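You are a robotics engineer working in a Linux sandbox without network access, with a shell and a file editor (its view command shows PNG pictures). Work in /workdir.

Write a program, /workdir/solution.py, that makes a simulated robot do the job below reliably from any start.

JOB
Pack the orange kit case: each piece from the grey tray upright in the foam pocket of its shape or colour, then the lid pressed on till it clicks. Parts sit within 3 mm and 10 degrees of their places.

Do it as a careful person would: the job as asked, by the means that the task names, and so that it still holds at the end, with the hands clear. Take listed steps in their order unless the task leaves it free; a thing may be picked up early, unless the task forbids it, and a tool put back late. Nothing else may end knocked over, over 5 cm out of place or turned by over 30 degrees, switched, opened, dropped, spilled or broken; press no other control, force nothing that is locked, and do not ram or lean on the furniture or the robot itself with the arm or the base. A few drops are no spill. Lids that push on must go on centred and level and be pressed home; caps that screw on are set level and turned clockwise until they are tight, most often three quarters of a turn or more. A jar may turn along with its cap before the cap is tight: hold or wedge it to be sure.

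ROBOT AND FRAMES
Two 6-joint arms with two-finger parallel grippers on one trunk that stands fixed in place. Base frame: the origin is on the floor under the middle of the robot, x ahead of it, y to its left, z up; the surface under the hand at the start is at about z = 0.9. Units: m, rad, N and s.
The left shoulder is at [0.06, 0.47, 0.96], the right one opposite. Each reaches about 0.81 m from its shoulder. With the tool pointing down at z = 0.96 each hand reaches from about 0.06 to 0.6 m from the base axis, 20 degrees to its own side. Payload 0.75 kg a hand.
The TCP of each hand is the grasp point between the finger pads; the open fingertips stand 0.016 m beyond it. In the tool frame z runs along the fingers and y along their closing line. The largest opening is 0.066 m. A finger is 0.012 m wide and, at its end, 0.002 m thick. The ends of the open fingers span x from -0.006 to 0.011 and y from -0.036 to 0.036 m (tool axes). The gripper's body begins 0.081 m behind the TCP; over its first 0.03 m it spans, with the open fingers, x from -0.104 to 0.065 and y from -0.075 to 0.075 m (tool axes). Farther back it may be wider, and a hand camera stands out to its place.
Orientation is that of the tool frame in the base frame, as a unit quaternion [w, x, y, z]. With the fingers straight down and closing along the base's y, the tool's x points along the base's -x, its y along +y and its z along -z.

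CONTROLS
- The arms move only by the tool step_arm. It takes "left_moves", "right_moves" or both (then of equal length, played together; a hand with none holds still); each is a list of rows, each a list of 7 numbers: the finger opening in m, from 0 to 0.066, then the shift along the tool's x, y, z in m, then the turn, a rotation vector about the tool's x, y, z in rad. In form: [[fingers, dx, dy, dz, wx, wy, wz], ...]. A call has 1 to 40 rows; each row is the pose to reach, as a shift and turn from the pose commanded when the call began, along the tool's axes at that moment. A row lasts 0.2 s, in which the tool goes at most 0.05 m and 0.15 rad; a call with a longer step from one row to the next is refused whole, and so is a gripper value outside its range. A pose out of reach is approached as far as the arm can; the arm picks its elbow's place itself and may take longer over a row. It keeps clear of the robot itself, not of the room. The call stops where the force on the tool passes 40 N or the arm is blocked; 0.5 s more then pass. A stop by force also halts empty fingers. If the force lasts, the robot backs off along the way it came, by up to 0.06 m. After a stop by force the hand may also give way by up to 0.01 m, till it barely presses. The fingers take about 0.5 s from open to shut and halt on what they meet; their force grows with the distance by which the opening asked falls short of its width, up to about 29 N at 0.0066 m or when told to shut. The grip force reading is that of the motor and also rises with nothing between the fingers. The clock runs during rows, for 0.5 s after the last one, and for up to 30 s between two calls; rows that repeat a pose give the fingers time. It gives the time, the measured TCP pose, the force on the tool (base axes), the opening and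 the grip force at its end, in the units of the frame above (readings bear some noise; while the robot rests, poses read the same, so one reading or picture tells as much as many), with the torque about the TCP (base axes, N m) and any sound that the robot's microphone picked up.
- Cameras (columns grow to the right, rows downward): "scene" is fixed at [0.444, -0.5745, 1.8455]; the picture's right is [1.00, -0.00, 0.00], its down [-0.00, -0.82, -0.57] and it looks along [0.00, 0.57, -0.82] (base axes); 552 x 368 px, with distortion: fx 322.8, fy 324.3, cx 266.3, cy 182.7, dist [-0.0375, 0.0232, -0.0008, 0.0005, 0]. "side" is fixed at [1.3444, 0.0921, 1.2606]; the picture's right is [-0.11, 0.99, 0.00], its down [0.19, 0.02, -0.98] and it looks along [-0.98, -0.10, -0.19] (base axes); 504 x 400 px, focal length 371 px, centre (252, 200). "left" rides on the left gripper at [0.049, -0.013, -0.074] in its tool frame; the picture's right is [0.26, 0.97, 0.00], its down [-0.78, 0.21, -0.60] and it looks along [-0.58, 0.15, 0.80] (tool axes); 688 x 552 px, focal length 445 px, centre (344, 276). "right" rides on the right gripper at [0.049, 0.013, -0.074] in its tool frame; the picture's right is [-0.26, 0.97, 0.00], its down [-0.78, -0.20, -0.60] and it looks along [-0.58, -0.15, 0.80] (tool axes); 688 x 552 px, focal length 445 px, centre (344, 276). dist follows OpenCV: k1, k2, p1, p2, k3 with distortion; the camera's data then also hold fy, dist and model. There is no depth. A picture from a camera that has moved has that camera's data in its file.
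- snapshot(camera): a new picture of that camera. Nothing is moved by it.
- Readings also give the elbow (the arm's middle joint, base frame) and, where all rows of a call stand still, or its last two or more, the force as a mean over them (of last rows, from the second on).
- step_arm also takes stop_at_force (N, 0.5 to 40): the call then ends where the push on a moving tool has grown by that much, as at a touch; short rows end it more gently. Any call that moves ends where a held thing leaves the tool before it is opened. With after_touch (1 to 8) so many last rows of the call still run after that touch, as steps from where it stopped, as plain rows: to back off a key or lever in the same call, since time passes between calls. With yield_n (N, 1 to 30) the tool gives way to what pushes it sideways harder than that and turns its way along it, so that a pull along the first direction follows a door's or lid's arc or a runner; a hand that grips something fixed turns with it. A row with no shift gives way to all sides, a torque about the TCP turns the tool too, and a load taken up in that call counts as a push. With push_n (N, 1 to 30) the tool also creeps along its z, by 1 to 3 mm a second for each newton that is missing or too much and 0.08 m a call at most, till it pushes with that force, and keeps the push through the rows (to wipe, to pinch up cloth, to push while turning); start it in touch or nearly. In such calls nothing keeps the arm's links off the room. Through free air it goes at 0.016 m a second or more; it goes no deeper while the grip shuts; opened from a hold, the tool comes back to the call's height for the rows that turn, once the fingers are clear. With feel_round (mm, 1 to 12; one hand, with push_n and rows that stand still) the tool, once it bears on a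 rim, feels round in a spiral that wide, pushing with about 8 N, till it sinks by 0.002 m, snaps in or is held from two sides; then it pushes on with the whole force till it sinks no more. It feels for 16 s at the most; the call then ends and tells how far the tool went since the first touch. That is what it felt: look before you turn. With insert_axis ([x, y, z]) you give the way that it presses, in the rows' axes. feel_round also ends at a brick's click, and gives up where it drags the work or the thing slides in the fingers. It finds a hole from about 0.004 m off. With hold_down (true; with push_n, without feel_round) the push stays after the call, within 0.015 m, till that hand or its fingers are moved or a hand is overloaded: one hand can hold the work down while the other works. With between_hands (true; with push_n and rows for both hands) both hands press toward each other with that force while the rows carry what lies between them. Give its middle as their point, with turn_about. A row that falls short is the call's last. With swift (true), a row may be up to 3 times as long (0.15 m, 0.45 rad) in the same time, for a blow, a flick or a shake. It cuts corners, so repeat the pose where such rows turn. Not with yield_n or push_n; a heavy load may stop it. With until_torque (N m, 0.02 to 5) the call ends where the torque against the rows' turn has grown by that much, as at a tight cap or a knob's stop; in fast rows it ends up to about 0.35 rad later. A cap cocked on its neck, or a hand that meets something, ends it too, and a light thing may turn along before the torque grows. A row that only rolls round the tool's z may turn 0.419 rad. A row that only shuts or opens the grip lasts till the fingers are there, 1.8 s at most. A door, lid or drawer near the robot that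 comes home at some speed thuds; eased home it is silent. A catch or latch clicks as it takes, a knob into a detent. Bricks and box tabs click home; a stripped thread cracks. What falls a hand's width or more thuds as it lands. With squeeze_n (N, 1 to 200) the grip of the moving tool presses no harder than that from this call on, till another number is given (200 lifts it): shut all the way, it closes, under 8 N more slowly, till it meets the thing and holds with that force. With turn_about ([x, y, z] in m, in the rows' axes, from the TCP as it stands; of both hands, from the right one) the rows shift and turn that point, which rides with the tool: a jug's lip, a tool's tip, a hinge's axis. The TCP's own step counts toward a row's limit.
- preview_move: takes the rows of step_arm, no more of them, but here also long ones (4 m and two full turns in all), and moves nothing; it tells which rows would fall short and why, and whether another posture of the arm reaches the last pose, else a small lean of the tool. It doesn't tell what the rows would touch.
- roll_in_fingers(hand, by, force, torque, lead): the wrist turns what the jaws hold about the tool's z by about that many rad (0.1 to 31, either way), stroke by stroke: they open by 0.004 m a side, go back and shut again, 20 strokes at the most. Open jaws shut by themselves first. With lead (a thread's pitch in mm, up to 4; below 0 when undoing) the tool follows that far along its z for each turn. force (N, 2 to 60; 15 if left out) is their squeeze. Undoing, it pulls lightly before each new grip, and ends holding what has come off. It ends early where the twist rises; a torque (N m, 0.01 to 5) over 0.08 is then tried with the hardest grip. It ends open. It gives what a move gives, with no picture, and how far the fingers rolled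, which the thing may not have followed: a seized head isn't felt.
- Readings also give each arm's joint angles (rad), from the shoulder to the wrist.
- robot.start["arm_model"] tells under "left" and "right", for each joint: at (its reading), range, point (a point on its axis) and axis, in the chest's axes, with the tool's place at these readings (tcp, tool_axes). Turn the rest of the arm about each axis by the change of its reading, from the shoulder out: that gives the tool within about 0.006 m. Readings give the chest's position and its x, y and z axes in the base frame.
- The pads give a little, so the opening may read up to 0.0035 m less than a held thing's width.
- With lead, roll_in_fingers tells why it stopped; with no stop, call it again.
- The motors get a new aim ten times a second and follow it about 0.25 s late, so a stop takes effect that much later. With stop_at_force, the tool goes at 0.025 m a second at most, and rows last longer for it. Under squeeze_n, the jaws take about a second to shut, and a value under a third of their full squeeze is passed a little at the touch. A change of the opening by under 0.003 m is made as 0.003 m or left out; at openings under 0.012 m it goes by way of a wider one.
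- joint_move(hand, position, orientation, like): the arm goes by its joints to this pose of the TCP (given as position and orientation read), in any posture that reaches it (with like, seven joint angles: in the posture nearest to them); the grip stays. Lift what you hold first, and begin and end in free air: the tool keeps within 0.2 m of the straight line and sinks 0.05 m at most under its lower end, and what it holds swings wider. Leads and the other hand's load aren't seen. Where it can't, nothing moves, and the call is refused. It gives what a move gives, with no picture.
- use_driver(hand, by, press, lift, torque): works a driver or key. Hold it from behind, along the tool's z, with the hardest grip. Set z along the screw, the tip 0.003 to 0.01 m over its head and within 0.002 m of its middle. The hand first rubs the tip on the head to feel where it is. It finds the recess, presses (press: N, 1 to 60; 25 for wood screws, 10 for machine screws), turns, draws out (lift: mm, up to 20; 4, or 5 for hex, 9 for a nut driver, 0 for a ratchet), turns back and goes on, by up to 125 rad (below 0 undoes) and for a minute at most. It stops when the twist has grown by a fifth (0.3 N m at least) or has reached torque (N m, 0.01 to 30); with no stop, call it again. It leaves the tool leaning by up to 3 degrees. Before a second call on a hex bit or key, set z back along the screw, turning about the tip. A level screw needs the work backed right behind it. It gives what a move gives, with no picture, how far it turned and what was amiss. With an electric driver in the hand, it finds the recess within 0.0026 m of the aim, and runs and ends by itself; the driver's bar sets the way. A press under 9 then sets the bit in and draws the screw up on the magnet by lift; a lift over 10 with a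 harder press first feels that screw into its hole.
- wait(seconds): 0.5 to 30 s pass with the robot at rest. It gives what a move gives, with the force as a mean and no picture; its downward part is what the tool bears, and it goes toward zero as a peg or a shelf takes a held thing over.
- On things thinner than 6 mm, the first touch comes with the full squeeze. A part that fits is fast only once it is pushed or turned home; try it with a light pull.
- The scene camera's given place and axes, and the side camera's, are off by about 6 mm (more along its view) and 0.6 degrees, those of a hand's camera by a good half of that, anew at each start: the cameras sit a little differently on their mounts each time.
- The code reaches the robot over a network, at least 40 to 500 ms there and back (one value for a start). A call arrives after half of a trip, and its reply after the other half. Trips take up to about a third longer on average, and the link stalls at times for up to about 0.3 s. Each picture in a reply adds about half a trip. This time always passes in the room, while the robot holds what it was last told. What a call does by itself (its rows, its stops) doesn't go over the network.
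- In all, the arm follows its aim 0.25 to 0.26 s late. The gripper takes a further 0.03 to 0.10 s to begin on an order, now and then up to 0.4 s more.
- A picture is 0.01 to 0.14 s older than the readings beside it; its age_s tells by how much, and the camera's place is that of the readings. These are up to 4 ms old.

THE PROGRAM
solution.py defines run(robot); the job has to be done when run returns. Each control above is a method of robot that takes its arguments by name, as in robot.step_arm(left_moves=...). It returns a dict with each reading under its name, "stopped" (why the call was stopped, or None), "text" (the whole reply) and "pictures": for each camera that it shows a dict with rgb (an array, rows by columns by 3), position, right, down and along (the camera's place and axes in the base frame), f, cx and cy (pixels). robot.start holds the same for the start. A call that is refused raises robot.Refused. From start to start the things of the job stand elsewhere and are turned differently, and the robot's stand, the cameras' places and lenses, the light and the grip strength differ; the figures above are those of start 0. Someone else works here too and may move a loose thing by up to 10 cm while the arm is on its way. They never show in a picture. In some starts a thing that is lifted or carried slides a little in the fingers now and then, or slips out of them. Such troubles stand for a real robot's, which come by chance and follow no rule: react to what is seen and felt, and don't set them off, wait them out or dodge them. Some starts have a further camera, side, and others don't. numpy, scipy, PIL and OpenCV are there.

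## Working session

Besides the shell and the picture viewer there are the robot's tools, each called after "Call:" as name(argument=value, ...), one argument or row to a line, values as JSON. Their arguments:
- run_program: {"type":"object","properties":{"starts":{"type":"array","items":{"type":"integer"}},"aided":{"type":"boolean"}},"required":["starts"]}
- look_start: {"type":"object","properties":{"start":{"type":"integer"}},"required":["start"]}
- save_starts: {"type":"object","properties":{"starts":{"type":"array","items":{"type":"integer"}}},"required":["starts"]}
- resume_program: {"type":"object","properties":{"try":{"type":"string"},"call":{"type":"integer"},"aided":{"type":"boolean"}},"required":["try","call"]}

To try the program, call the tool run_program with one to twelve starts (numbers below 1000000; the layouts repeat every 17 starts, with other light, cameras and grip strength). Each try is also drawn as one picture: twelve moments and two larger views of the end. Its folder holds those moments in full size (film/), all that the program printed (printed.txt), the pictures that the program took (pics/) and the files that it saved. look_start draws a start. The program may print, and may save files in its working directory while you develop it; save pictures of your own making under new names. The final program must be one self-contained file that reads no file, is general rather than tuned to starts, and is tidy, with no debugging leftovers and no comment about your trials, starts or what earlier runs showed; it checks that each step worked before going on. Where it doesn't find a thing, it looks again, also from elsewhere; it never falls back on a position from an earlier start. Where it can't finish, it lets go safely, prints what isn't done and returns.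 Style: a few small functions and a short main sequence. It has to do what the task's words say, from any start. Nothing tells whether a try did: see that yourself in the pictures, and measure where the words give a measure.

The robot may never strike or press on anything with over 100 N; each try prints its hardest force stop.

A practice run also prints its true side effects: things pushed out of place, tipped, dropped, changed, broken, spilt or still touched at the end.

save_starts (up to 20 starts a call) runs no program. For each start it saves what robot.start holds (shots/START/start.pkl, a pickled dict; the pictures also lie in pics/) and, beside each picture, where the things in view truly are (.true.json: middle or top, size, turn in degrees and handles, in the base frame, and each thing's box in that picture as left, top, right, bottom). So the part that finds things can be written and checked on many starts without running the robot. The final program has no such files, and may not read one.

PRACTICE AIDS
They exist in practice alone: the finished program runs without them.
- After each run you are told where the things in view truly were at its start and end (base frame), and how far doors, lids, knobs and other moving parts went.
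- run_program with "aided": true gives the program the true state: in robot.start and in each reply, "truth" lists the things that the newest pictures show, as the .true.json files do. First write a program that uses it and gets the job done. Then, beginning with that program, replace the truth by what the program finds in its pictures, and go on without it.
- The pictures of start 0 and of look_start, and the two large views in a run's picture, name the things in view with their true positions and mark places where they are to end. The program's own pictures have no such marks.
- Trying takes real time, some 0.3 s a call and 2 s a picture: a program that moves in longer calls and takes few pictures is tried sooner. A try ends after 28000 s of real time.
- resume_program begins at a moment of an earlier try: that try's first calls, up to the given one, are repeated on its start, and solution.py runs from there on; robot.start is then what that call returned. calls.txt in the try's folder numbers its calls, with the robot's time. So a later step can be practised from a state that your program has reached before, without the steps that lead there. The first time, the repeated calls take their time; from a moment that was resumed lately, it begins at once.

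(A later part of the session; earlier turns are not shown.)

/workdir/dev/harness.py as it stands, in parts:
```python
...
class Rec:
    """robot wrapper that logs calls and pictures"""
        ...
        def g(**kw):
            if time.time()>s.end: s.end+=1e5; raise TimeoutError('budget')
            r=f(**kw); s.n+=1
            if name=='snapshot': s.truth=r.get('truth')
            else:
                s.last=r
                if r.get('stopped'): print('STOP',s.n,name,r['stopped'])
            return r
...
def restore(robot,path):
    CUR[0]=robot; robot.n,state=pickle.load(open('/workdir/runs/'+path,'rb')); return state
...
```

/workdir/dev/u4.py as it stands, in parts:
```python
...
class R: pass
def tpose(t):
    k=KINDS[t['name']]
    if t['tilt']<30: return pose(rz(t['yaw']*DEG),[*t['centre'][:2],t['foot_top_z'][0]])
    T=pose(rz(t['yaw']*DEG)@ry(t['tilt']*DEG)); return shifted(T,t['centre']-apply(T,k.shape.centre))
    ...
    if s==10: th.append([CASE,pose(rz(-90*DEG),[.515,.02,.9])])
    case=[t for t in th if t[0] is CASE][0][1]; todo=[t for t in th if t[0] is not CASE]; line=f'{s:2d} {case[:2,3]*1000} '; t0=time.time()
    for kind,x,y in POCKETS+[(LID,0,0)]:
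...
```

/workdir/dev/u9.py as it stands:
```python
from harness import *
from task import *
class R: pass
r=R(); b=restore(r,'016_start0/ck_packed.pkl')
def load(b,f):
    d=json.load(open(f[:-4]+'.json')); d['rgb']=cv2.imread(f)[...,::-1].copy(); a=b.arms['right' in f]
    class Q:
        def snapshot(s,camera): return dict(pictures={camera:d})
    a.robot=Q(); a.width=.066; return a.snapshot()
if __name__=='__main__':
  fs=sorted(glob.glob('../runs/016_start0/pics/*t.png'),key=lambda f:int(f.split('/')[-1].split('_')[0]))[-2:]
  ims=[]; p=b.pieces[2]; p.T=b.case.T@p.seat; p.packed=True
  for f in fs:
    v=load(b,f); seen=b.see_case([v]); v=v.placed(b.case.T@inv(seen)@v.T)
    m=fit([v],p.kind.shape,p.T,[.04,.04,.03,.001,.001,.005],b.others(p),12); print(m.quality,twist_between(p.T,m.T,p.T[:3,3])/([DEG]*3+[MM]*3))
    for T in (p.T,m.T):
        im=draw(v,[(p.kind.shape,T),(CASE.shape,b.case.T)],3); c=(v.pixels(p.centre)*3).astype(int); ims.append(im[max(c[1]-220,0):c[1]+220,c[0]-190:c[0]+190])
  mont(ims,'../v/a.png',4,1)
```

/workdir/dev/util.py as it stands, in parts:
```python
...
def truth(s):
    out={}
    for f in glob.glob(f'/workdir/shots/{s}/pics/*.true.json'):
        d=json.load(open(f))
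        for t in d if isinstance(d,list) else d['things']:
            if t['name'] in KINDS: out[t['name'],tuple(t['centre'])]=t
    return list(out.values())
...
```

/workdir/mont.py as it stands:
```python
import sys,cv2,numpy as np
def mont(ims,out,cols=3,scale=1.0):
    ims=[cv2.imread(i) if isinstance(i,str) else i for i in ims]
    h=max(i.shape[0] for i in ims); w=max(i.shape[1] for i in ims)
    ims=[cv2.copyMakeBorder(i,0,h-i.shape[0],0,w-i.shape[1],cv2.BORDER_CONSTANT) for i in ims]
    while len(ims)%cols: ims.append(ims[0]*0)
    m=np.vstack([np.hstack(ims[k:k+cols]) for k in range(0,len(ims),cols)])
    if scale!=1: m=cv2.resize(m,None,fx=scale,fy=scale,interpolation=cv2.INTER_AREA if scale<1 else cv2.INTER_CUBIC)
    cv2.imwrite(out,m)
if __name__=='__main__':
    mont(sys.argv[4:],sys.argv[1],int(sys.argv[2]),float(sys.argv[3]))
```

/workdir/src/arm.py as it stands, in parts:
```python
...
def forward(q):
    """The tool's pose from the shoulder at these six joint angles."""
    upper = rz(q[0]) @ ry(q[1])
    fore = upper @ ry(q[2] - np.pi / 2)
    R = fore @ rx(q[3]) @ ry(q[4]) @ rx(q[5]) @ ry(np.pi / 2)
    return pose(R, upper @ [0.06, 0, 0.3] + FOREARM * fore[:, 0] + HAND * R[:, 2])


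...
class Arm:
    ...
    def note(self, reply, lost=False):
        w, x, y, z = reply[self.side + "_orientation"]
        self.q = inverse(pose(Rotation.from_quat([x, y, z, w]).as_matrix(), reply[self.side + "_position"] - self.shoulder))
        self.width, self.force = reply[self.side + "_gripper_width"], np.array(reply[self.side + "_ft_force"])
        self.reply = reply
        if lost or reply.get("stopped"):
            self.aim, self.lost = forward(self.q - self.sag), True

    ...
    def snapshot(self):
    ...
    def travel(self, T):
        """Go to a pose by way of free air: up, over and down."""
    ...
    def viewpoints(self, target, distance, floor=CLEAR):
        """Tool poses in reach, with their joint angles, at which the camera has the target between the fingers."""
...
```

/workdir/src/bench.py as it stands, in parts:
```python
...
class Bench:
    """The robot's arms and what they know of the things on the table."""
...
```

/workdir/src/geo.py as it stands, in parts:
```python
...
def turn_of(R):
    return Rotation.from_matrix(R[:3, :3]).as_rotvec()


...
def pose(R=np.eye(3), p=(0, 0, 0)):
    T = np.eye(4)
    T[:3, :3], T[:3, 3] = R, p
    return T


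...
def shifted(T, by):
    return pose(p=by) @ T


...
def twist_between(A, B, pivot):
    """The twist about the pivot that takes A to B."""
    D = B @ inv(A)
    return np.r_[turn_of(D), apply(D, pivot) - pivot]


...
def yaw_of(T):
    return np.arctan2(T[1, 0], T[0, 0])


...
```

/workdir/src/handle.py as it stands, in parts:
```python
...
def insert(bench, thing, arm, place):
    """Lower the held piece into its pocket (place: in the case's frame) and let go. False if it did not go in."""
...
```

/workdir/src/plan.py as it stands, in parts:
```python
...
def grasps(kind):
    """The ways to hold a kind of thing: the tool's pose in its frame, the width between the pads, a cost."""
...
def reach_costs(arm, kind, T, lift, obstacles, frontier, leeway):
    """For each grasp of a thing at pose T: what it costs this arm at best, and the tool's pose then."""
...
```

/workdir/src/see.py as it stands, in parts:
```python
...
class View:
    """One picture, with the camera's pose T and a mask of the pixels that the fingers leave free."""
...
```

```bash
cd /workdir; cat > solution.py <<'E'
import sys; sys.path.insert(0,'/workdir/dev')
from harness import *
from task import *
def run(robot):
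    robot=Rec(robot,200); b=Bench(robot); np.set_printoptions(precision=2)
    try:
        for a in b.arms:
            print(a.side,a.mount[:3,3]/MM)
            a.travel(a.home); P,Q=a.viewpoints(np.array([.5,-.05,.92]),.26,CLEAR+.04)
            for k in range(0,len(P),len(P)//6):
                a.travel(P[k]); T=a.tool; r1=a.reply
                s=robot.snapshot(camera=a.side); v=View(s['pictures'][a.side])
                if k==0: print(list(s),list(r1), list(r1.get('pictures',[])))
                T2=(a.note(robot.wait(seconds=.5)),a.tool)[1]
                M=inv(T)@v.T; M2=inv(T2)@v.T
                print(M[:3,3]/MM,turn_of(M@inv(a.mount))/DEG,M2[:3,3]/MM,turn_of(M2@inv(a.mount))/DEG,(v.T@inv(a.mount)-T)[:3,3]/MM,(T2-T)[:3,3]/MM)
            a.travel(a.home)
    except Exception: traceback.print_exc(file=sys.stdout)
E
```

```text
(no output)
```

Call:
run_program(
  starts=[0],
  aided=true,
)

```text
start 0: the program ran to its end; ended at 150 s after 68 calls; force stops 0; side effects: none; picture: runs/023_start0/film.png
truly, at the start (base frame, m): trial meter middle [0.52, 0.402, 0.927], turned -90.0 degrees; spare battery pack middle [0.423, 0.212, 0.929], turned 16.0 degrees; sealant bottle middle [0.364, 0.484, 0.926], turned 164.0 degrees; pipe union middle [0.488, 0.303, 0.927], turned 18.0 degrees; pipe union middle [0.425, 0.36, 0.927], turned 96.0 degrees; hot line transmitter middle [0.523, 0.246, 0.93], turned 139.0 degrees; cold line transmitter middle [0.461, 0.458, 0.93], turned 98.0 degrees; radio module middle [0.43, 0.41, 0.93], turned 149.0 degrees; orange case lid middle [0.541, -0.264, 0.938], turned 63.0 degrees; kit goods tray middle [0.475, 0.332, 0.905], turned -90.0 degrees; flash button middle [0.627, -0.543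, 0.943], slid to -0.0 (shut 0.0, open 0.002); orange kit case middle [0.515, 0.02, 0.915], turned -90.0 degrees; programmer lid middle [0.7, -0.5, 0.959], turned to -0.0 degrees (shut 0.0, open 105.0)
truly, at the end (base frame, m): trial meter middle [0.52, 0.402, 0.927], turned -90.0 degrees; spare battery pack middle [0.423, 0.212, 0.929], turned 16.0 degrees; sealant bottle middle [0.364, 0.484, 0.926], turned 164.0 degrees; pipe union middle [0.488, 0.303, 0.927], turned 18.0 degrees; pipe union middle [0.425, 0.36, 0.927], turned 96.0 degrees; hot line transmitter middle [0.523, 0.246, 0.93], turned 139.0 degrees; cold line transmitter middle [0.461, 0.458, 0.93], turned 98.0 degrees; radio module middle [0.43, 0.41, 0.93], turned 149.0 degrees; orange case lid middle [0.541, -0.264, 0.938], turned 63.0 degrees; kit goods tray middle [0.475, 0.332, 0.905], turned -90.0 degrees; flash button middle [0.627, -0.543, 0.943], slid to -0.0 (shut 0.0, open 0.002)
truly, parts that move: flash button slides from 0 (shut) to 2 (open) mm: -0 at the start, -0 to -0 on the way, -0 at the end; programmer lid turns from 0 (shut) to 105 (open) degrees: -0 at the start, -0 to -0 on the way, -0 at the end; brass union nut turns from 0 (shut) to 360 (open) degrees: 0 at the start, 0 to 0 on the way, 0 at the end
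16 -0.39  0.  ] [-0.   0.1  0. ]
[ 48.2  -13.32 -73.92] [ 0.01 -0.   -0.05] [ 48.24 -13.25 -74.37] [ 0.01 -0.   -0.05] [ 0.28 -0.74  0.02] [ 0.1 -0.2 -0.4]
[ 48.34 -12.87 -74.05] [-0.03 -0.03 -0.01] [ 47.75 -12.75 -74.41] [0.03 0.08 0.08] [ 0.23 -0.37  0.08] [-0.2  0.3 -0.4]
[ 48.37 -12.94 -74.33] [-0.07 -0.04  0.09] [ 48.39 -13.1  -73.07] [ 0.06 -0.01 -0.09] [-0.11 -0.4   0.33] [-0.1  0.3  1.3]
[ 48.84 -12.76 -73.98] [-0.1  -0.02  0.06] [ 48.81 -12.91 -73.83] [-0.1  -0.02  0.06] [-0.01 -0.13 -0.1 ] [-0.2  0.   0.1]
[ 48.72 -12.67 -73.89] [0.   0.13 0.03] [ 48.58 -12.75 -73.74] [0.   0.13 0.03] [ 0.01 -0.24 -0.33] [-0.2  0.   0.1]
[ 48.43 -13.06 -73.9 ] [-0.21  0.07  0.05] [ 48.42 -12.91 -73.97] [-0.21  0.07  0.05] [-0.07  0.   -0.36] [ 0.1  0.1 -0.1]
[ 48.84 -12.76 -74.29] [-0.04  0.13  0.  ] [ 48.91 -12.82 -74.18] [-0.04  0.13  0.  ] [-0.05 -0.19  0.18] [-0.1  0.1 -0. ]
[ 48.71 -12.75 -74.19] [-0.13  0.   -0.02] [ 48.76 -12.7  -74.11] [-0.02  0.01  0.01] [-0.04 -0.17  0.09] [-0.1 -0.1  0.1]
[ 48.87 -13.08 -73.88] [-0.03  0.07 -0.05] [ 48.91 -13.03 -73.72] [-0.03  0.07 -0.05] [ 0.46 -0.07  0.03] [-0.1  0.1  0.1]
right [ 47.8   12.64 -73.33]
['stopped', 'text', 'taken', 'truth', 'pictures'] ['stopped', 'text', 'time_s', 'left_position', 'left_orientation', 'left_ft_force', 'left_torque', 'left_gripper_width', 'left_grip_force', 'left_joint angles', 'left_elbow', 'right_position', 'right_orientation', 'right_ft_force', 'right_torque', 'right_gripper_width', 'right_grip_force', 'right_joint angles', 'right_elbow', "right joints allow a turn about the tool's z of", 'chest position', 'chest axes', 'truth', 'pictures'] []
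[ 49.14  12.44 -73.  ] [-0.13  0.2   0.05] [ 49.26  12.53 -73.03] [-0.13  0.2   0.05] [ 0.05 -1.66 -0.37] [0.1 0.1 0. ]
[ 48.84  12.44 -73.27] [-0.11  0.13 -0.04] [ 48.74  12.47 -73.26] [-0.11  0.13 -0.04] [-0.21 -1.13 -0.36] [-0.  -0.1  0. ]
[ 48.54  13.37 -72.9 ] [-0.14 -0.02 -0.06] [ 48.29  13.29 -72.82] [-0.27 -0.07  0.01] [ 1.21 -0.2   0.27] [0.1 0.2 0.2]
[ 48.75  11.84 -72.85] [-0.01  0.11 -0.04] [ 47.96  12.34 -73.43] [-0.1  -0.02 -0.03] [-0.58 -0.89 -0.96] [-0.5 -0.7 -1. ]
[ 47.92  13.11 -73.17] [-0.16  0.07 -0.04] [ 48.13  13.07 -73.13] [-0.16  0.07 -0.04] [ 0.74 -0.01  0.25] [ 0.  -0.2 -0.1]
[ 48.02  12.42 -73.2 ] [-0.07  0.02 -0.07] [ 48.06  12.47 -73.07] [-0.07  0.02 -0.07] [-0.22  0.1  -0.17] [ 0.  -0.1  0.1]
[ 48.29  12.07 -73.56] [-0.05  0.13  0.08] [ 48.28  12.23 -73.62] [-0.05  0.13  0.08] [-0.08 -0.87 -0.17] [ 0.1 -0.1 -0.1]
```

```bash
cd /workdir; cat runs/021_start0/solution.py | cut -c1-330; cat runs/021_start0/printed.txt | cut -c1-200; ls runs/021_start0 runs/021_start0/pics | grep -v json | tr '\n' ' '
```

```text
import sys; sys.path.insert(0,'/workdir/dev')
from harness import *
from task import *
def txt(r): return [l[:300] for l in r['text'].split('\n') if not l.startswith(('left_','right_','chest','time','left j','right j'))]
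def run(robot):
    robot=Rec(robot,400); t0=time.time(); b=restore(robot,'009_start0/ck_cal.pkl')
    for t in b.pieces+[b.lid,b.case]: t.setbacks=0; t.packed=False
    b.lid.near=np.array([.48,-.33,.9]); b.lid.T=None; b.lid.seat=pose(p=[0,0,.024])
    for a in b.arms: a.held=None; a.home=pose(pointing(0,0),a.shoulder+[.22,0,.17]); a.friction=np.array([5,12,12,5,6,6])*1e-3
    try:
        lid=b.lid; b.locate(lid)
        hop=plan(b.arms,LID,lid.T,[b.case.T@lid.seat],[],b.others(lid),b.case.T[0,3]+.08); a=hop.arm
        G=inv(lid.T)@hop.pick; print(a.side,'slant',round(np.arctan2(-G[2,0],-G[2,2])/DEG),G[:3,3]/MM,hop.cost)
        place=inv(b.case.T)@hop.place
        case=b.see_case([b.look(b.case.centre,.27,[a])])
        import handle
        mv=a.move
        def move(T,stride=.02,**kw):
            if a.held is not None and stride==.015:
                for S in between(a.tool,T,.02,1)[1:]:
                    ok=mv(S,stride,**kw); print('lift',round(a.tool[2,3],3),a.width,a.force,np.array(a.reply['right_torque'])*100,a.reply['right_grip_force']); 
                    if not ok: return ok
                    a.snapshot(); print(tr(robot,LID,case[:3,3]))
                return ok
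            return mv(T,stride,**kw)
        a.move=move
        for _ in range(3):
            if pick(b,lid,hop): break
            b.locate(lid); hop=plan(b.arms,LID,lid.T,[b.case.T@lid.seat],[],b.others(lid),b.case.T[0,3]+.08)
        del a.move
        def at(h): return b.case.T@levelled(place,h*MM)@inv(a.held)
        def off(): T=inv(b.case.T@levelled(place,0))@a.tool@a.held; print('off',T[:3,3]/MM,turn_of(T)/DEG,a.force,txt(a.reply))
        a.travel(at(72)); a.settle(at(72),2*MM,a.held[:3,3]); off()
        v=a.snapshot(); see_load(a,lid,v); save('held',v,[(LID.shape,lid.T)])
        a.move(at(40),.01); a.settle(at(36),1.2*MM,a.held[:3,3]); off()
        v=a.snapshot(); see_load(a,lid,v); print(tr(robot,LID,lid.centre),tr(robot,CASE,lid.centre))
        o=b.arms[0]; target=apply(b.case.T,np.array([0,0,.035])); poses,q=o.viewpoints(target,.34); ray=unit((poses@o.camera)[:,:3,3]-target)
        G=apply(a.tool,gripper_points(.014)); gap=np.array([norm(apply(T,gripper_points(OPEN))[:,None]-G,axis=2).min() for T in poses])
        want=unit(np.array([-.55,.55,.6])); k=(ray@want-(gap<.08)-.03*norm(q-o.q,axis=1)).argmax(); print(ray[k]*10,gap[k]*1000,q[k]); o.travel(poses[k])
        def obs(n):
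            v=o.snapshot(); c=fit([v],CASE.shape,b.case.T,[.005,.005,.03,.01,.01,.002],[(LID.shape,a.tool@a.held)],12)
            l=fit([v],LID.shape,a.tool@a.held,[.03,.03,.03,.005,.005,.005],[],12); D=inv(c.T@levelled(place,0))@l.T
            print('OBS',round(c.quality,2),c.count,round(l.quality,2),l.count,D[:3,3]/MM,turn_of(D)/DEG,'sd',np.diag(inv(c.information))**.5/([DEG]*3+[MM]*3),np.diag(inv(l.information))**.5/([DEG]*3+[MM]*3)); save(n,v,[(CASE.shape,c.T),(LID.shape,l.T)])
        obs('o1'); off()
        checkpoint(robot,'hover',(b,place))
        a.move(at(18),.004,free=False); off(); obs('o2'); print(tr(robot,LID,lid.centre),tr(robot,CASE,lid.centre))
        r=robot.step_arm(right_moves=[[0,0,0,0,0,0,0]]*10,push_n=20); a.note(r,lost=True); off(); print(r.keys())
        obs('o3'); print(tr(robot,LID,lid.centre),tr(robot,CASE,lid.centre))
    except Exception: traceback.print_exc(file=sys.stdout)
    print(time.time()-t0)
DBG found lid [ 545.9 -266.5  936. ] 1 0.57 471
DBG locate lid 0.63 377 True [ 546.2 -266.5  936. ] 0.0
right slant 50 [-11.1   0.   69.9] 9.878294094794633
DBG case 0.79 1017 0.79 1017 [ 0.1 -0.   0.  -0.2 -0.4 -0.2]
DBG approach 0.36 224 [-0.4 -1.1 -0.2  0.5  1.1  0.4]
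DBG pick miss [2.  1.  1.7]
DBG grip 0.0156 0.014 28.9 [-2.   0.3  0. ]
lift 0.984 0.0156 [-0.3  0.  -3.6] [ 0. -2. -3.] 28.9
(array([ 540., -265.,  952.]), 63.0, 1)
lift 1.005 0.0156 [-0.3  0.7 -3.8] [-1. -4. -1.] 28.7
(array([ 539., -264.,  972.]), 63.0, 1)
lift 1.024 0.0156 [ 1.4 -0.6 -3.6] [-3. -3. -2.] 29.2
(array([ 540., -264.,  991.]), 63.0, 1)
lift 1.043 0.0156 [ 0.1 -0.1 -4.3] [ 0. -4. -1.] 29.5
(array([ 540., -265., 1011.]), 63.0, 1)
lift 1.061 0.0156 [ 0.4 -0.3 -3.3] [ 3. -4.  1.] 28.8
(array([ 540., -264., 1028.]), 63.0, 1)
DBG held lid 0.39 128 [ 0.2 -0.4 -0.3 -1.4 -0.5 -0.1]
off [-0.3  1.1 70.8] [ 0.2 -0.   0. ] [ 1.9  1.4 -2.2] []
DBG held lid 0.52 131 [ 0.1 -0.   0.1  0.1 -0.  -0.1]
off [-0.6  0.1 35.7] [-0.1  0.2  0.3] [ 0.7  2.  -2.1] []
DBG held lid 0.53 131 [-0.1  0.1 -0.1  0.1 -0.1 -0.2]
(array([515.,  17., 971.]), 91.0, 0) (array([515.,  20., 915.]), -90.0, 0)
[-5.2  4.9  7. ] 150.54412370094227 [-0.6  0.   1.5 -0.4  1.2 -0.3]
OBS 0.67 367 0.53 544 [-3.4 -0.2 36. ] [0.1 0.4 0.7] sd [0.2 0.2 0.1 0.3 0.2 0.7] [0.1 0.1 0.1 0.1 0.1 0.1]
off [-2.3 -0.1 34.5] [-0.   0.5  0.6] [ 0.7  2.  -2.1] []
CK hover call 71 t 142.3
off [ 2.1 -1.8 30.8] [-0.6 -1.  -0.2] [5.  2.3 2.9] []
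OBS 0.78 287 0.49 539 [-1.1 -1.  30.5] [ 0.1 -0.2  0.4] sd [0.2 0.2 0.1 0.3 0.2 0.8] [0.1 0.1 0.1 0.1 0.1 0.2]
(array([516.,  19., 966.]), 90.0, 0) (array([515.,  20., 915.]), -90.0, 0)
off [ 38.2 -12.5  27.6] [-2.3 -3.1 -1.1] [-5.4 -9.2 10.5] []
dict_keys(['stopped', 'text', 'time_s', 'left_position', 'left_orientation', 'left_ft_force', 'left_mean force', 'left_torque', 'left_gripper_width', 'left_grip_force', 'left_joint angles', 'left_elbo
OBS 0.45 334 0.56 512 [34.  -4.1 27.3] [ 2.9 -0.3  0.2] sd [0.3 0.2 0.1 0.6 0.6 1.6] [0.1 0.1 0.1 0.1 0.1 0.2]
(array([524.,  52., 963.]), 90.0, 2) (array([518.,  51., 915.]), -90.0, 0)
80.45447897911072
runs/021_start0: calls.txt ck_hover.pkl film film.png held.png o1.png o2.png o3.png pics printed.txt solution.py  runs/021_start0/pics: 046_left.png 052_right.png 054_right.png 057_right.png 059_right.png 068_right.png 070_right.png 072_right.png 074_right.png 076_right.png 077_right.png 082_right.png 089_right.png 091_left.png 093_left.png 096_left.png 
```

```bash
cd /workdir; python -c "
import cv2
from mont import mont
mont([cv2.imread('runs/021_start0/'+f) for f in ('held.png','pics/089_right.png','o1.png')],'v/a.png',3,.8)"
```

```text
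(no output)
```

View /workdir/v/a.png

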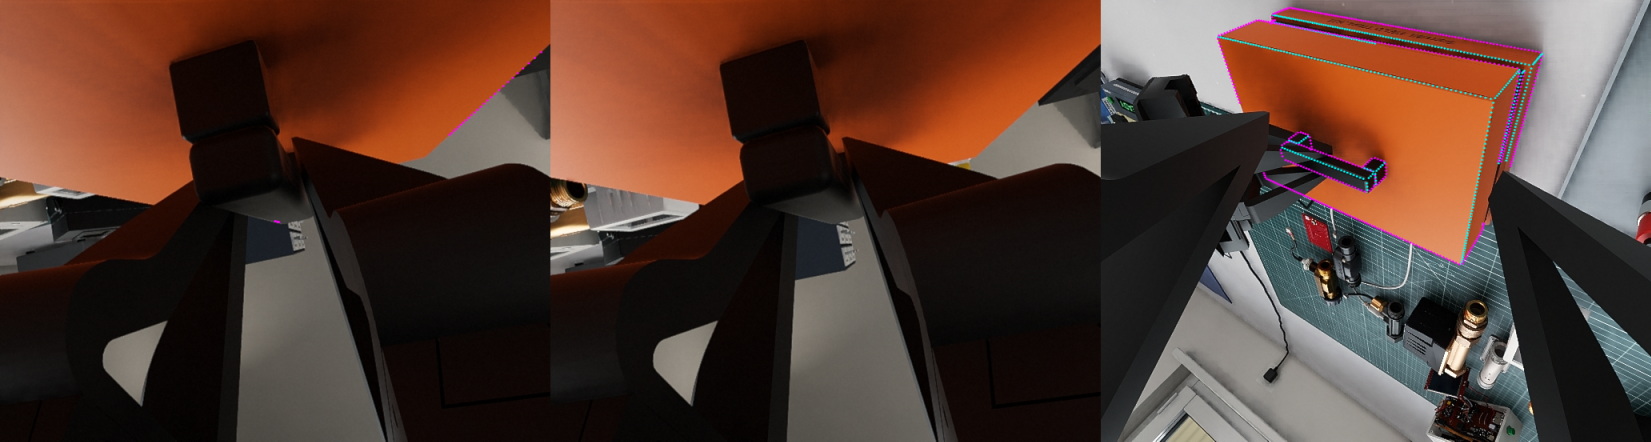

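```bash
cd /workdir/dev; cat > u12.py <<'E'
from u9 import *
b,place=restore(r,'022_start0/ck_in.pkl'); a=b.arms[1]; np.set_printoptions(precision=3)
q=a.q; T=forward(q); print(q,a.sag,a.friction)
J=np.array([twist_between(T,forward(q+1e-5*e),T[:3,3])/1e-5 for e in np.eye(6)])
F=np.array([[0.1,-2.2,6.5],[-5,-4.6,9.2],[-3.1,-2.4,14.4],[-6.7,-6.8,16.3],[-4.6,-5.7,21.1]])
M=np.array([[-0.13,0.19,0.05],[-0.04,0.12,0.13],[-0.02,0.25,0.22],[0.17,0.17,-0.07],[0.01,0.14,0.21]])
dq=np.array([[-0.008,-0.008,0.003,-0.001,-0.009,-0.008],[-0.007,0.011,-0.008,-0.015,-0.,-0.003],[-0.006,0.03,-0.018,-0.026,0.009,0.007],[-0.004,0.026,0.007,-0.03,-0.006,0.001],[0.,0.037,0.014,-0.036,-0.001,0.002]])
tau=np.c_[M,F]@J.T
print(tau); print(dq); print(J)
E
python u12.py; python - <<'E'
import pickle
d=pickle.load(open('/workdir/shots/0/start.pkl','rb')); print(d['text'][:200]); print(d['arm_model']['right'])
E
```

```text
[ 0.615  0.821  0.737  0.777  1.132 -1.152] [-0.002  0.039  0.004 -0.009  0.005 -0.   ] [0.005 0.012 0.003 0.003 0.003 0.004]
[[ -1.     -4.018  -2.135   0.591  -0.106   0.116]
 [  0.419  -6.077  -2.599   1.103   0.76    0.01 ]
 [  0.605  -9.243  -4.864   1.94    0.098   0.052]
 [  0.027 -10.847  -5.094   2.1     0.545   0.173]
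 [ -0.193 -13.799  -7.173   2.52    0.048  -0.027]]
[[-0.008 -0.008  0.003 -0.001 -0.009 -0.008]
 [-0.007  0.011 -0.008 -0.015 -0.    -0.003]
 [-0.006  0.03  -0.018 -0.026  0.009  0.007]
 [-0.004  0.026  0.007 -0.03  -0.006  0.001]
 [ 0.     0.037  0.014 -0.036 -0.001  0.002]]
[[ 0.     0.     1.    -0.477  0.455 -0.   ]
 [-0.577  0.817  0.     0.03   0.021 -0.647]
 [-0.577  0.817 -0.    -0.101 -0.071 -0.386]
 [ 0.817  0.577  0.013 -0.076  0.104  0.127]
 [-0.418  0.577  0.701 -0.181 -0.055 -0.063]
 [-0.012  0.769 -0.64   0.     0.    -0.   ]]
time_s: 0.0
left_position: [0.2852, 0.3076, 1.1506]
left_orientation: [-0.007, 0.0, 1.0, 0.005]
left_ft_force: [0.3, 0.0, -0.8]
left_torque: [0.0, 0.01, 0.02]
left_gripper_width: 0.066
left_grip_force
{'at': [-0.0014, -0.33249, 0.0, 1.58912, 0.00105, 1.90258, -0.00367], 'range': [[-3.05433, 3.05433], [-1.81514, 1.22173], [0.0, 0.0], [0.03491, 3.10669], [-3.05433, 3.05433], [-1.8326, 2.19911], [-3.05433, 3.05433]], 'point': [[0.06, -0.47, -0.0481], [0.06, -0.47, 0.0], [0.06, -0.47, 0.0], [0.0184, -0.4699, 0.303], [0.2086, -0.4702, 0.3648], [0.3037, -0.4703, 0.3957], [0.3018, -0.4702, 0.291]], 'axis': [[0.0, 0.0, 1.0], [0.0014, 1.0, 0.0], [0.0, 0.0, 0.0], [0.0014, 1.0, 0.0], [0.951, -0.0013, 0.309], [0.0011, 1.0, 0.001], [-0.0176, 0.001, -0.9998]], 'slides': [False, False, False, False, False, False, False], 'tcp': [0.3002, -0.4701, 0.196], 'tool_axes': [[-0.9999, -0.0018, 0.0168], [-0.0018, 1.0, 0.0011], [-0.0168, 0.001, -0.9999]]}
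```

```bash
cd /workdir/dev; python - <<'E'
s=open('u4.py').read()
s=s.replace("case=[t for t in th if t[0] is CASE][0][1];","ct=[t for t in th if t[0] is CASE][0]; ct[1]=case=shifted(ct[1],np.array(eval(os.environ.get('D','0,0,0')))*MM)@pose(rz(float(os.environ.get('A',0))*DEG));")
open('u4.py','w').write(s)
E
python u4.py; for D in -42,0,0 -36,-24,0; do echo $D; D=$D python u4.py 11 13 14; done
```

```text
 0 [515.  20.]  met:l35(7) bat:l5>r45(8) sea:l-0>r25*(7) hot:l25(6) col:l30(6) rad:l-50*(11) uni:l15(5) uni:l10(5) lid:r45(10) 6s
 1 [515. -30.]  met:l-45(11) bat:l5>r35(6) sea:l5>r20*(6) hot:l35(6) col:l-45(9) rad:l10>r15(5) uni:l25(6) uni:l15(5) lid:r40(7) 7s
 2 [ 515. -130.]  met:l10>r30(7) bat:r25(6) sea:l10>r10*(6) hot:r50(9) col:r35(7) rad:r50(10) uni:l45(8) uni:l35(6) lid:r20(6) 5s
 3 [515. -30.]  met:l-45(10) bat:l20>r35(7) sea:l5>r20*(6) hot:l35(6) col:r35(7) rad:r50*(10) uni:l25(6) uni:l15(5) lid:r40(7) 6s
 4 [465. -80.]  met:l5>r-30(7) bat:l-0>r15(5) sea:l10>r5*(6) hot:l35(6) col:l-45(9) rad:r25*(7) uni:l25(6) uni:l20(5) lid:r15(6) 8s
 5 [465. -30.]  met:l35(8) bat:l5>r25(6) sea:l-0>r10*(6) hot:l25(6) col:l35(7) rad:r55(10) uni:l15(5) uni:l10(5) lid:r25(6) 7s
 6 [465. -80.]  met:l5>r-30(7) bat:r35(6) sea:l10>r5*(6) hot:l35(7) col:l60*(11) rad:r50(9) uni:l25(6) uni:l20(5) lid:r15(5) 6s
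 7 [465. -80.]  met:l5>r-30(7) bat:r-45(8) sea:l-0>r10*(6) hot:l35(6) col:l-45(9) rad:l10>r5(5) uni:l25(6) uni:l20(5) lid:r15(6) 7s
 8 [ 515. -130.]  met:l10>r30(7) bat:r40(7) sea:l10>r10*(6) hot:l55(10) col:r25(6) rad:r55(10) uni:l45(8) uni:l35(6) lid:r20(6) 6s
 9 [465. -80.]  met:l-0>r-30(7) bat:l10>r15(5) sea:l10>r5*(6) hot:l35(6) col:r25(6) rad:r20(6) uni:l25(6) uni:l20(5) lid:r15(5) 8s
10 [515.  20.]  met:l35(7) bat:l-0>r45(8) sea:l-0>r25*(7) hot:l25(6) col:l55*(10) rad:l-50*(11) uni:l15(5) uni:l10(5) lid:r45(10) 6s
11 [565.  20.]  met:l45(9) bat:l5>r60(12) sea:l5>r35*(8) hot:l35(6) col:l-40(9) rad:l5>r35(7) uni:l25(6) uni:l20(5) lid:r65*(17) 6s
12 [465. -80.]  met:l-0>r-30(7) bat:r45(8) sea:l10>r5*(6) hot:l35(7) col:l-45(9) rad:r45(8) uni:l25(6) uni:l20(5) lid:r15(6) 6s
13 [565.  20.]  met:l45*(11) bat:l-0>r60(12) sea:l5>r35*(8) hot:l35(6) col:l-40(8) rad:l5>r35(7) uni:l25(6) uni:l20(5) lid:NONE 6s
14 [615. -80.]  met:NONE bat:l20>r-45(9) sea:l15>r35*(7) hot:l15>r35(6) col:l15>r30(6) rad:l15>r30(7) uni:l55(10) uni:l45(8) lid:NONE 6s
15 [465. -80.]  met:l-45*(11) bat:r40(7) sea:l10>r5*(6) hot:l35(6) col:l-45(9) rad:l15>r5(5) uni:l25(6) uni:l20(5) lid:r15(5) 6s
16 [465. -30.]  met:l-35(8) bat:l5>r25(6) sea:l-0>r10*(6) hot:l25(6) col:l35(7) rad:l60*>r5(5) uni:l15(5) uni:l10(5) lid:r25(6) 8s
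-42,0,0
11 [523.  20.]  met:l35(7) bat:l5>r50(9) sea:l5>r30*(7) hot:l25(6) col:l35(7) rad:l5>r25(6) uni:l20(5) uni:l10(5) lid:r50(10) 7s
13 [523.  20.]  met:l35(7) bat:l-0>r50(9) sea:l-0>r30*(7) hot:l25(6) col:l35(7) rad:l5>r25(6) uni:l20(5) uni:l10(5) lid:NONE 7s
14 [573. -80.]  met:l10>r60(12) bat:l20>r35(7) sea:l10>r25*(7) hot:l55(10) col:l10>r25(6) rad:l10>r25(6) uni:l45(8) uni:l35(6) lid:r50(10) 7s
-36,-24,0
11 [529.  -4.]  met:l45(9) bat:l5>r45(8) sea:l5>r25*(7) hot:l30(6) col:l-40(8) rad:l5>r20(6) uni:l25(6) uni:l15(5) lid:r45*(9) 7s
13 [529.  -4.]  met:l-40*(10) bat:l-0>r45(8) sea:l5>r25*(7) hot:l30(6) col:l-40(8) rad:l5>r20(6) uni:l25(6) uni:l15(5) lid:NONE 7s
14 [ 579. -104.]  met:l15>r55(10) bat:l20>r35(6) sea:l15>r25*(7) hot:l15>r25(5) col:l15>r20(5) rad:l15>r20(6) uni:l50(9) uni:l40(7) lid:r45(9) 7s
```

```bash
cd /workdir/dev; cat > u13.py <<'E'
from u4 import *
for s in range(17):
    r=R(); r.start=pickle.load(open(f'../shots/{s}/start.pkl','rb')); a=Arm(r,'right')
    th=[[KINDS[t['name']],tpose(t)] for t in truth(s)]
    if s==10: th.append([CASE,pose(rz(-90*DEG),[.515,.02,.9])])
    case=[t for t in th if t[0] is CASE][0][1]; lid=[t for t in th if t[0] is LID][0][1]
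    if case[0,3]>.54: case=shifted(case,[-.042,0,0])
    G=grasps(LID); sl=np.array([round(np.arctan2(-g.T[2,0],-g.T[2,2])/DEG) for g in G])
    c0,_=reach_costs(a,LID,lid,.04,[(CASE.shape,case)],case[0,3]+.08,0); c1,_=reach_costs(a,LID,case@pose(p=[0,0,.024]),.04,[(CASE.shape,case)],case[0,3]+.08,0)
    print(s,lid[:2,3]*1000,round(yaw_of(lid)/DEG),case[:2,3]*1000,'pick',sorted(set(sl[np.isfinite(c0)]))[::1][0],max(sl[np.isfinite(c0)]),'place',min(sl[np.isfinite(c1)]),max(sl[np.isfinite(c1)]))
E
python u13.py
```

```text
0 [ 541. -264.] 63 [515.  20.] pick -20 65 place 45 65
1 [ 575. -343.] -178 [515. -30.] pick -20 50 place 35 65
2 [ 448. -398.] 86 [ 515. -130.] pick -20 65 place -20 65
3 [ 556. -313.] -55 [515. -30.] pick -20 65 place 35 65
4 [ 504. -355.] -41 [465. -80.] pick -20 65 place -20 65
5 [ 476. -306.] 61 [465. -30.] pick -20 65 place 20 65
6 [ 511. -382.] 19 [465. -80.] pick -20 45 place -20 65
7 [ 394. -384.] -72 [465. -80.] pick -20 65 place -20 65
8 [ 445. -422.] -2 [ 515. -130.] pick -20 45 place -20 65
9 [ 488. -324.] 174 [465. -80.] pick -20 65 place -20 65
10 [ 467. -348.] 179 [515.  20.] pick -20 65 place 45 65
11 [ 501. -282.] -5 [523.  20.] pick -20 65 place 50 65
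12 [ 415. -411.] 67 [465. -80.] pick -20 60 place -20 65
13 [ 496. -325.] -166 [523.  20.] pick -20 40 place 50 65
14 [ 570. -385.] 86 [573. -80.] pick -20 65 place 45 65
15 [ 460. -337.] -2 [465. -80.] pick -20 65 place -20 65
16 [ 410. -360.] 91 [465. -30.] pick -20 65 place 20 65
```

```bash
cd /workdir; python -c "
import cv2
from mont import mont
mont([cv2.imread(f'shots/{s}/pics/000_scene.png') for s in (11,13,14,10)],'v/a.png',2,1.5)"
```

```text
(no output)
```

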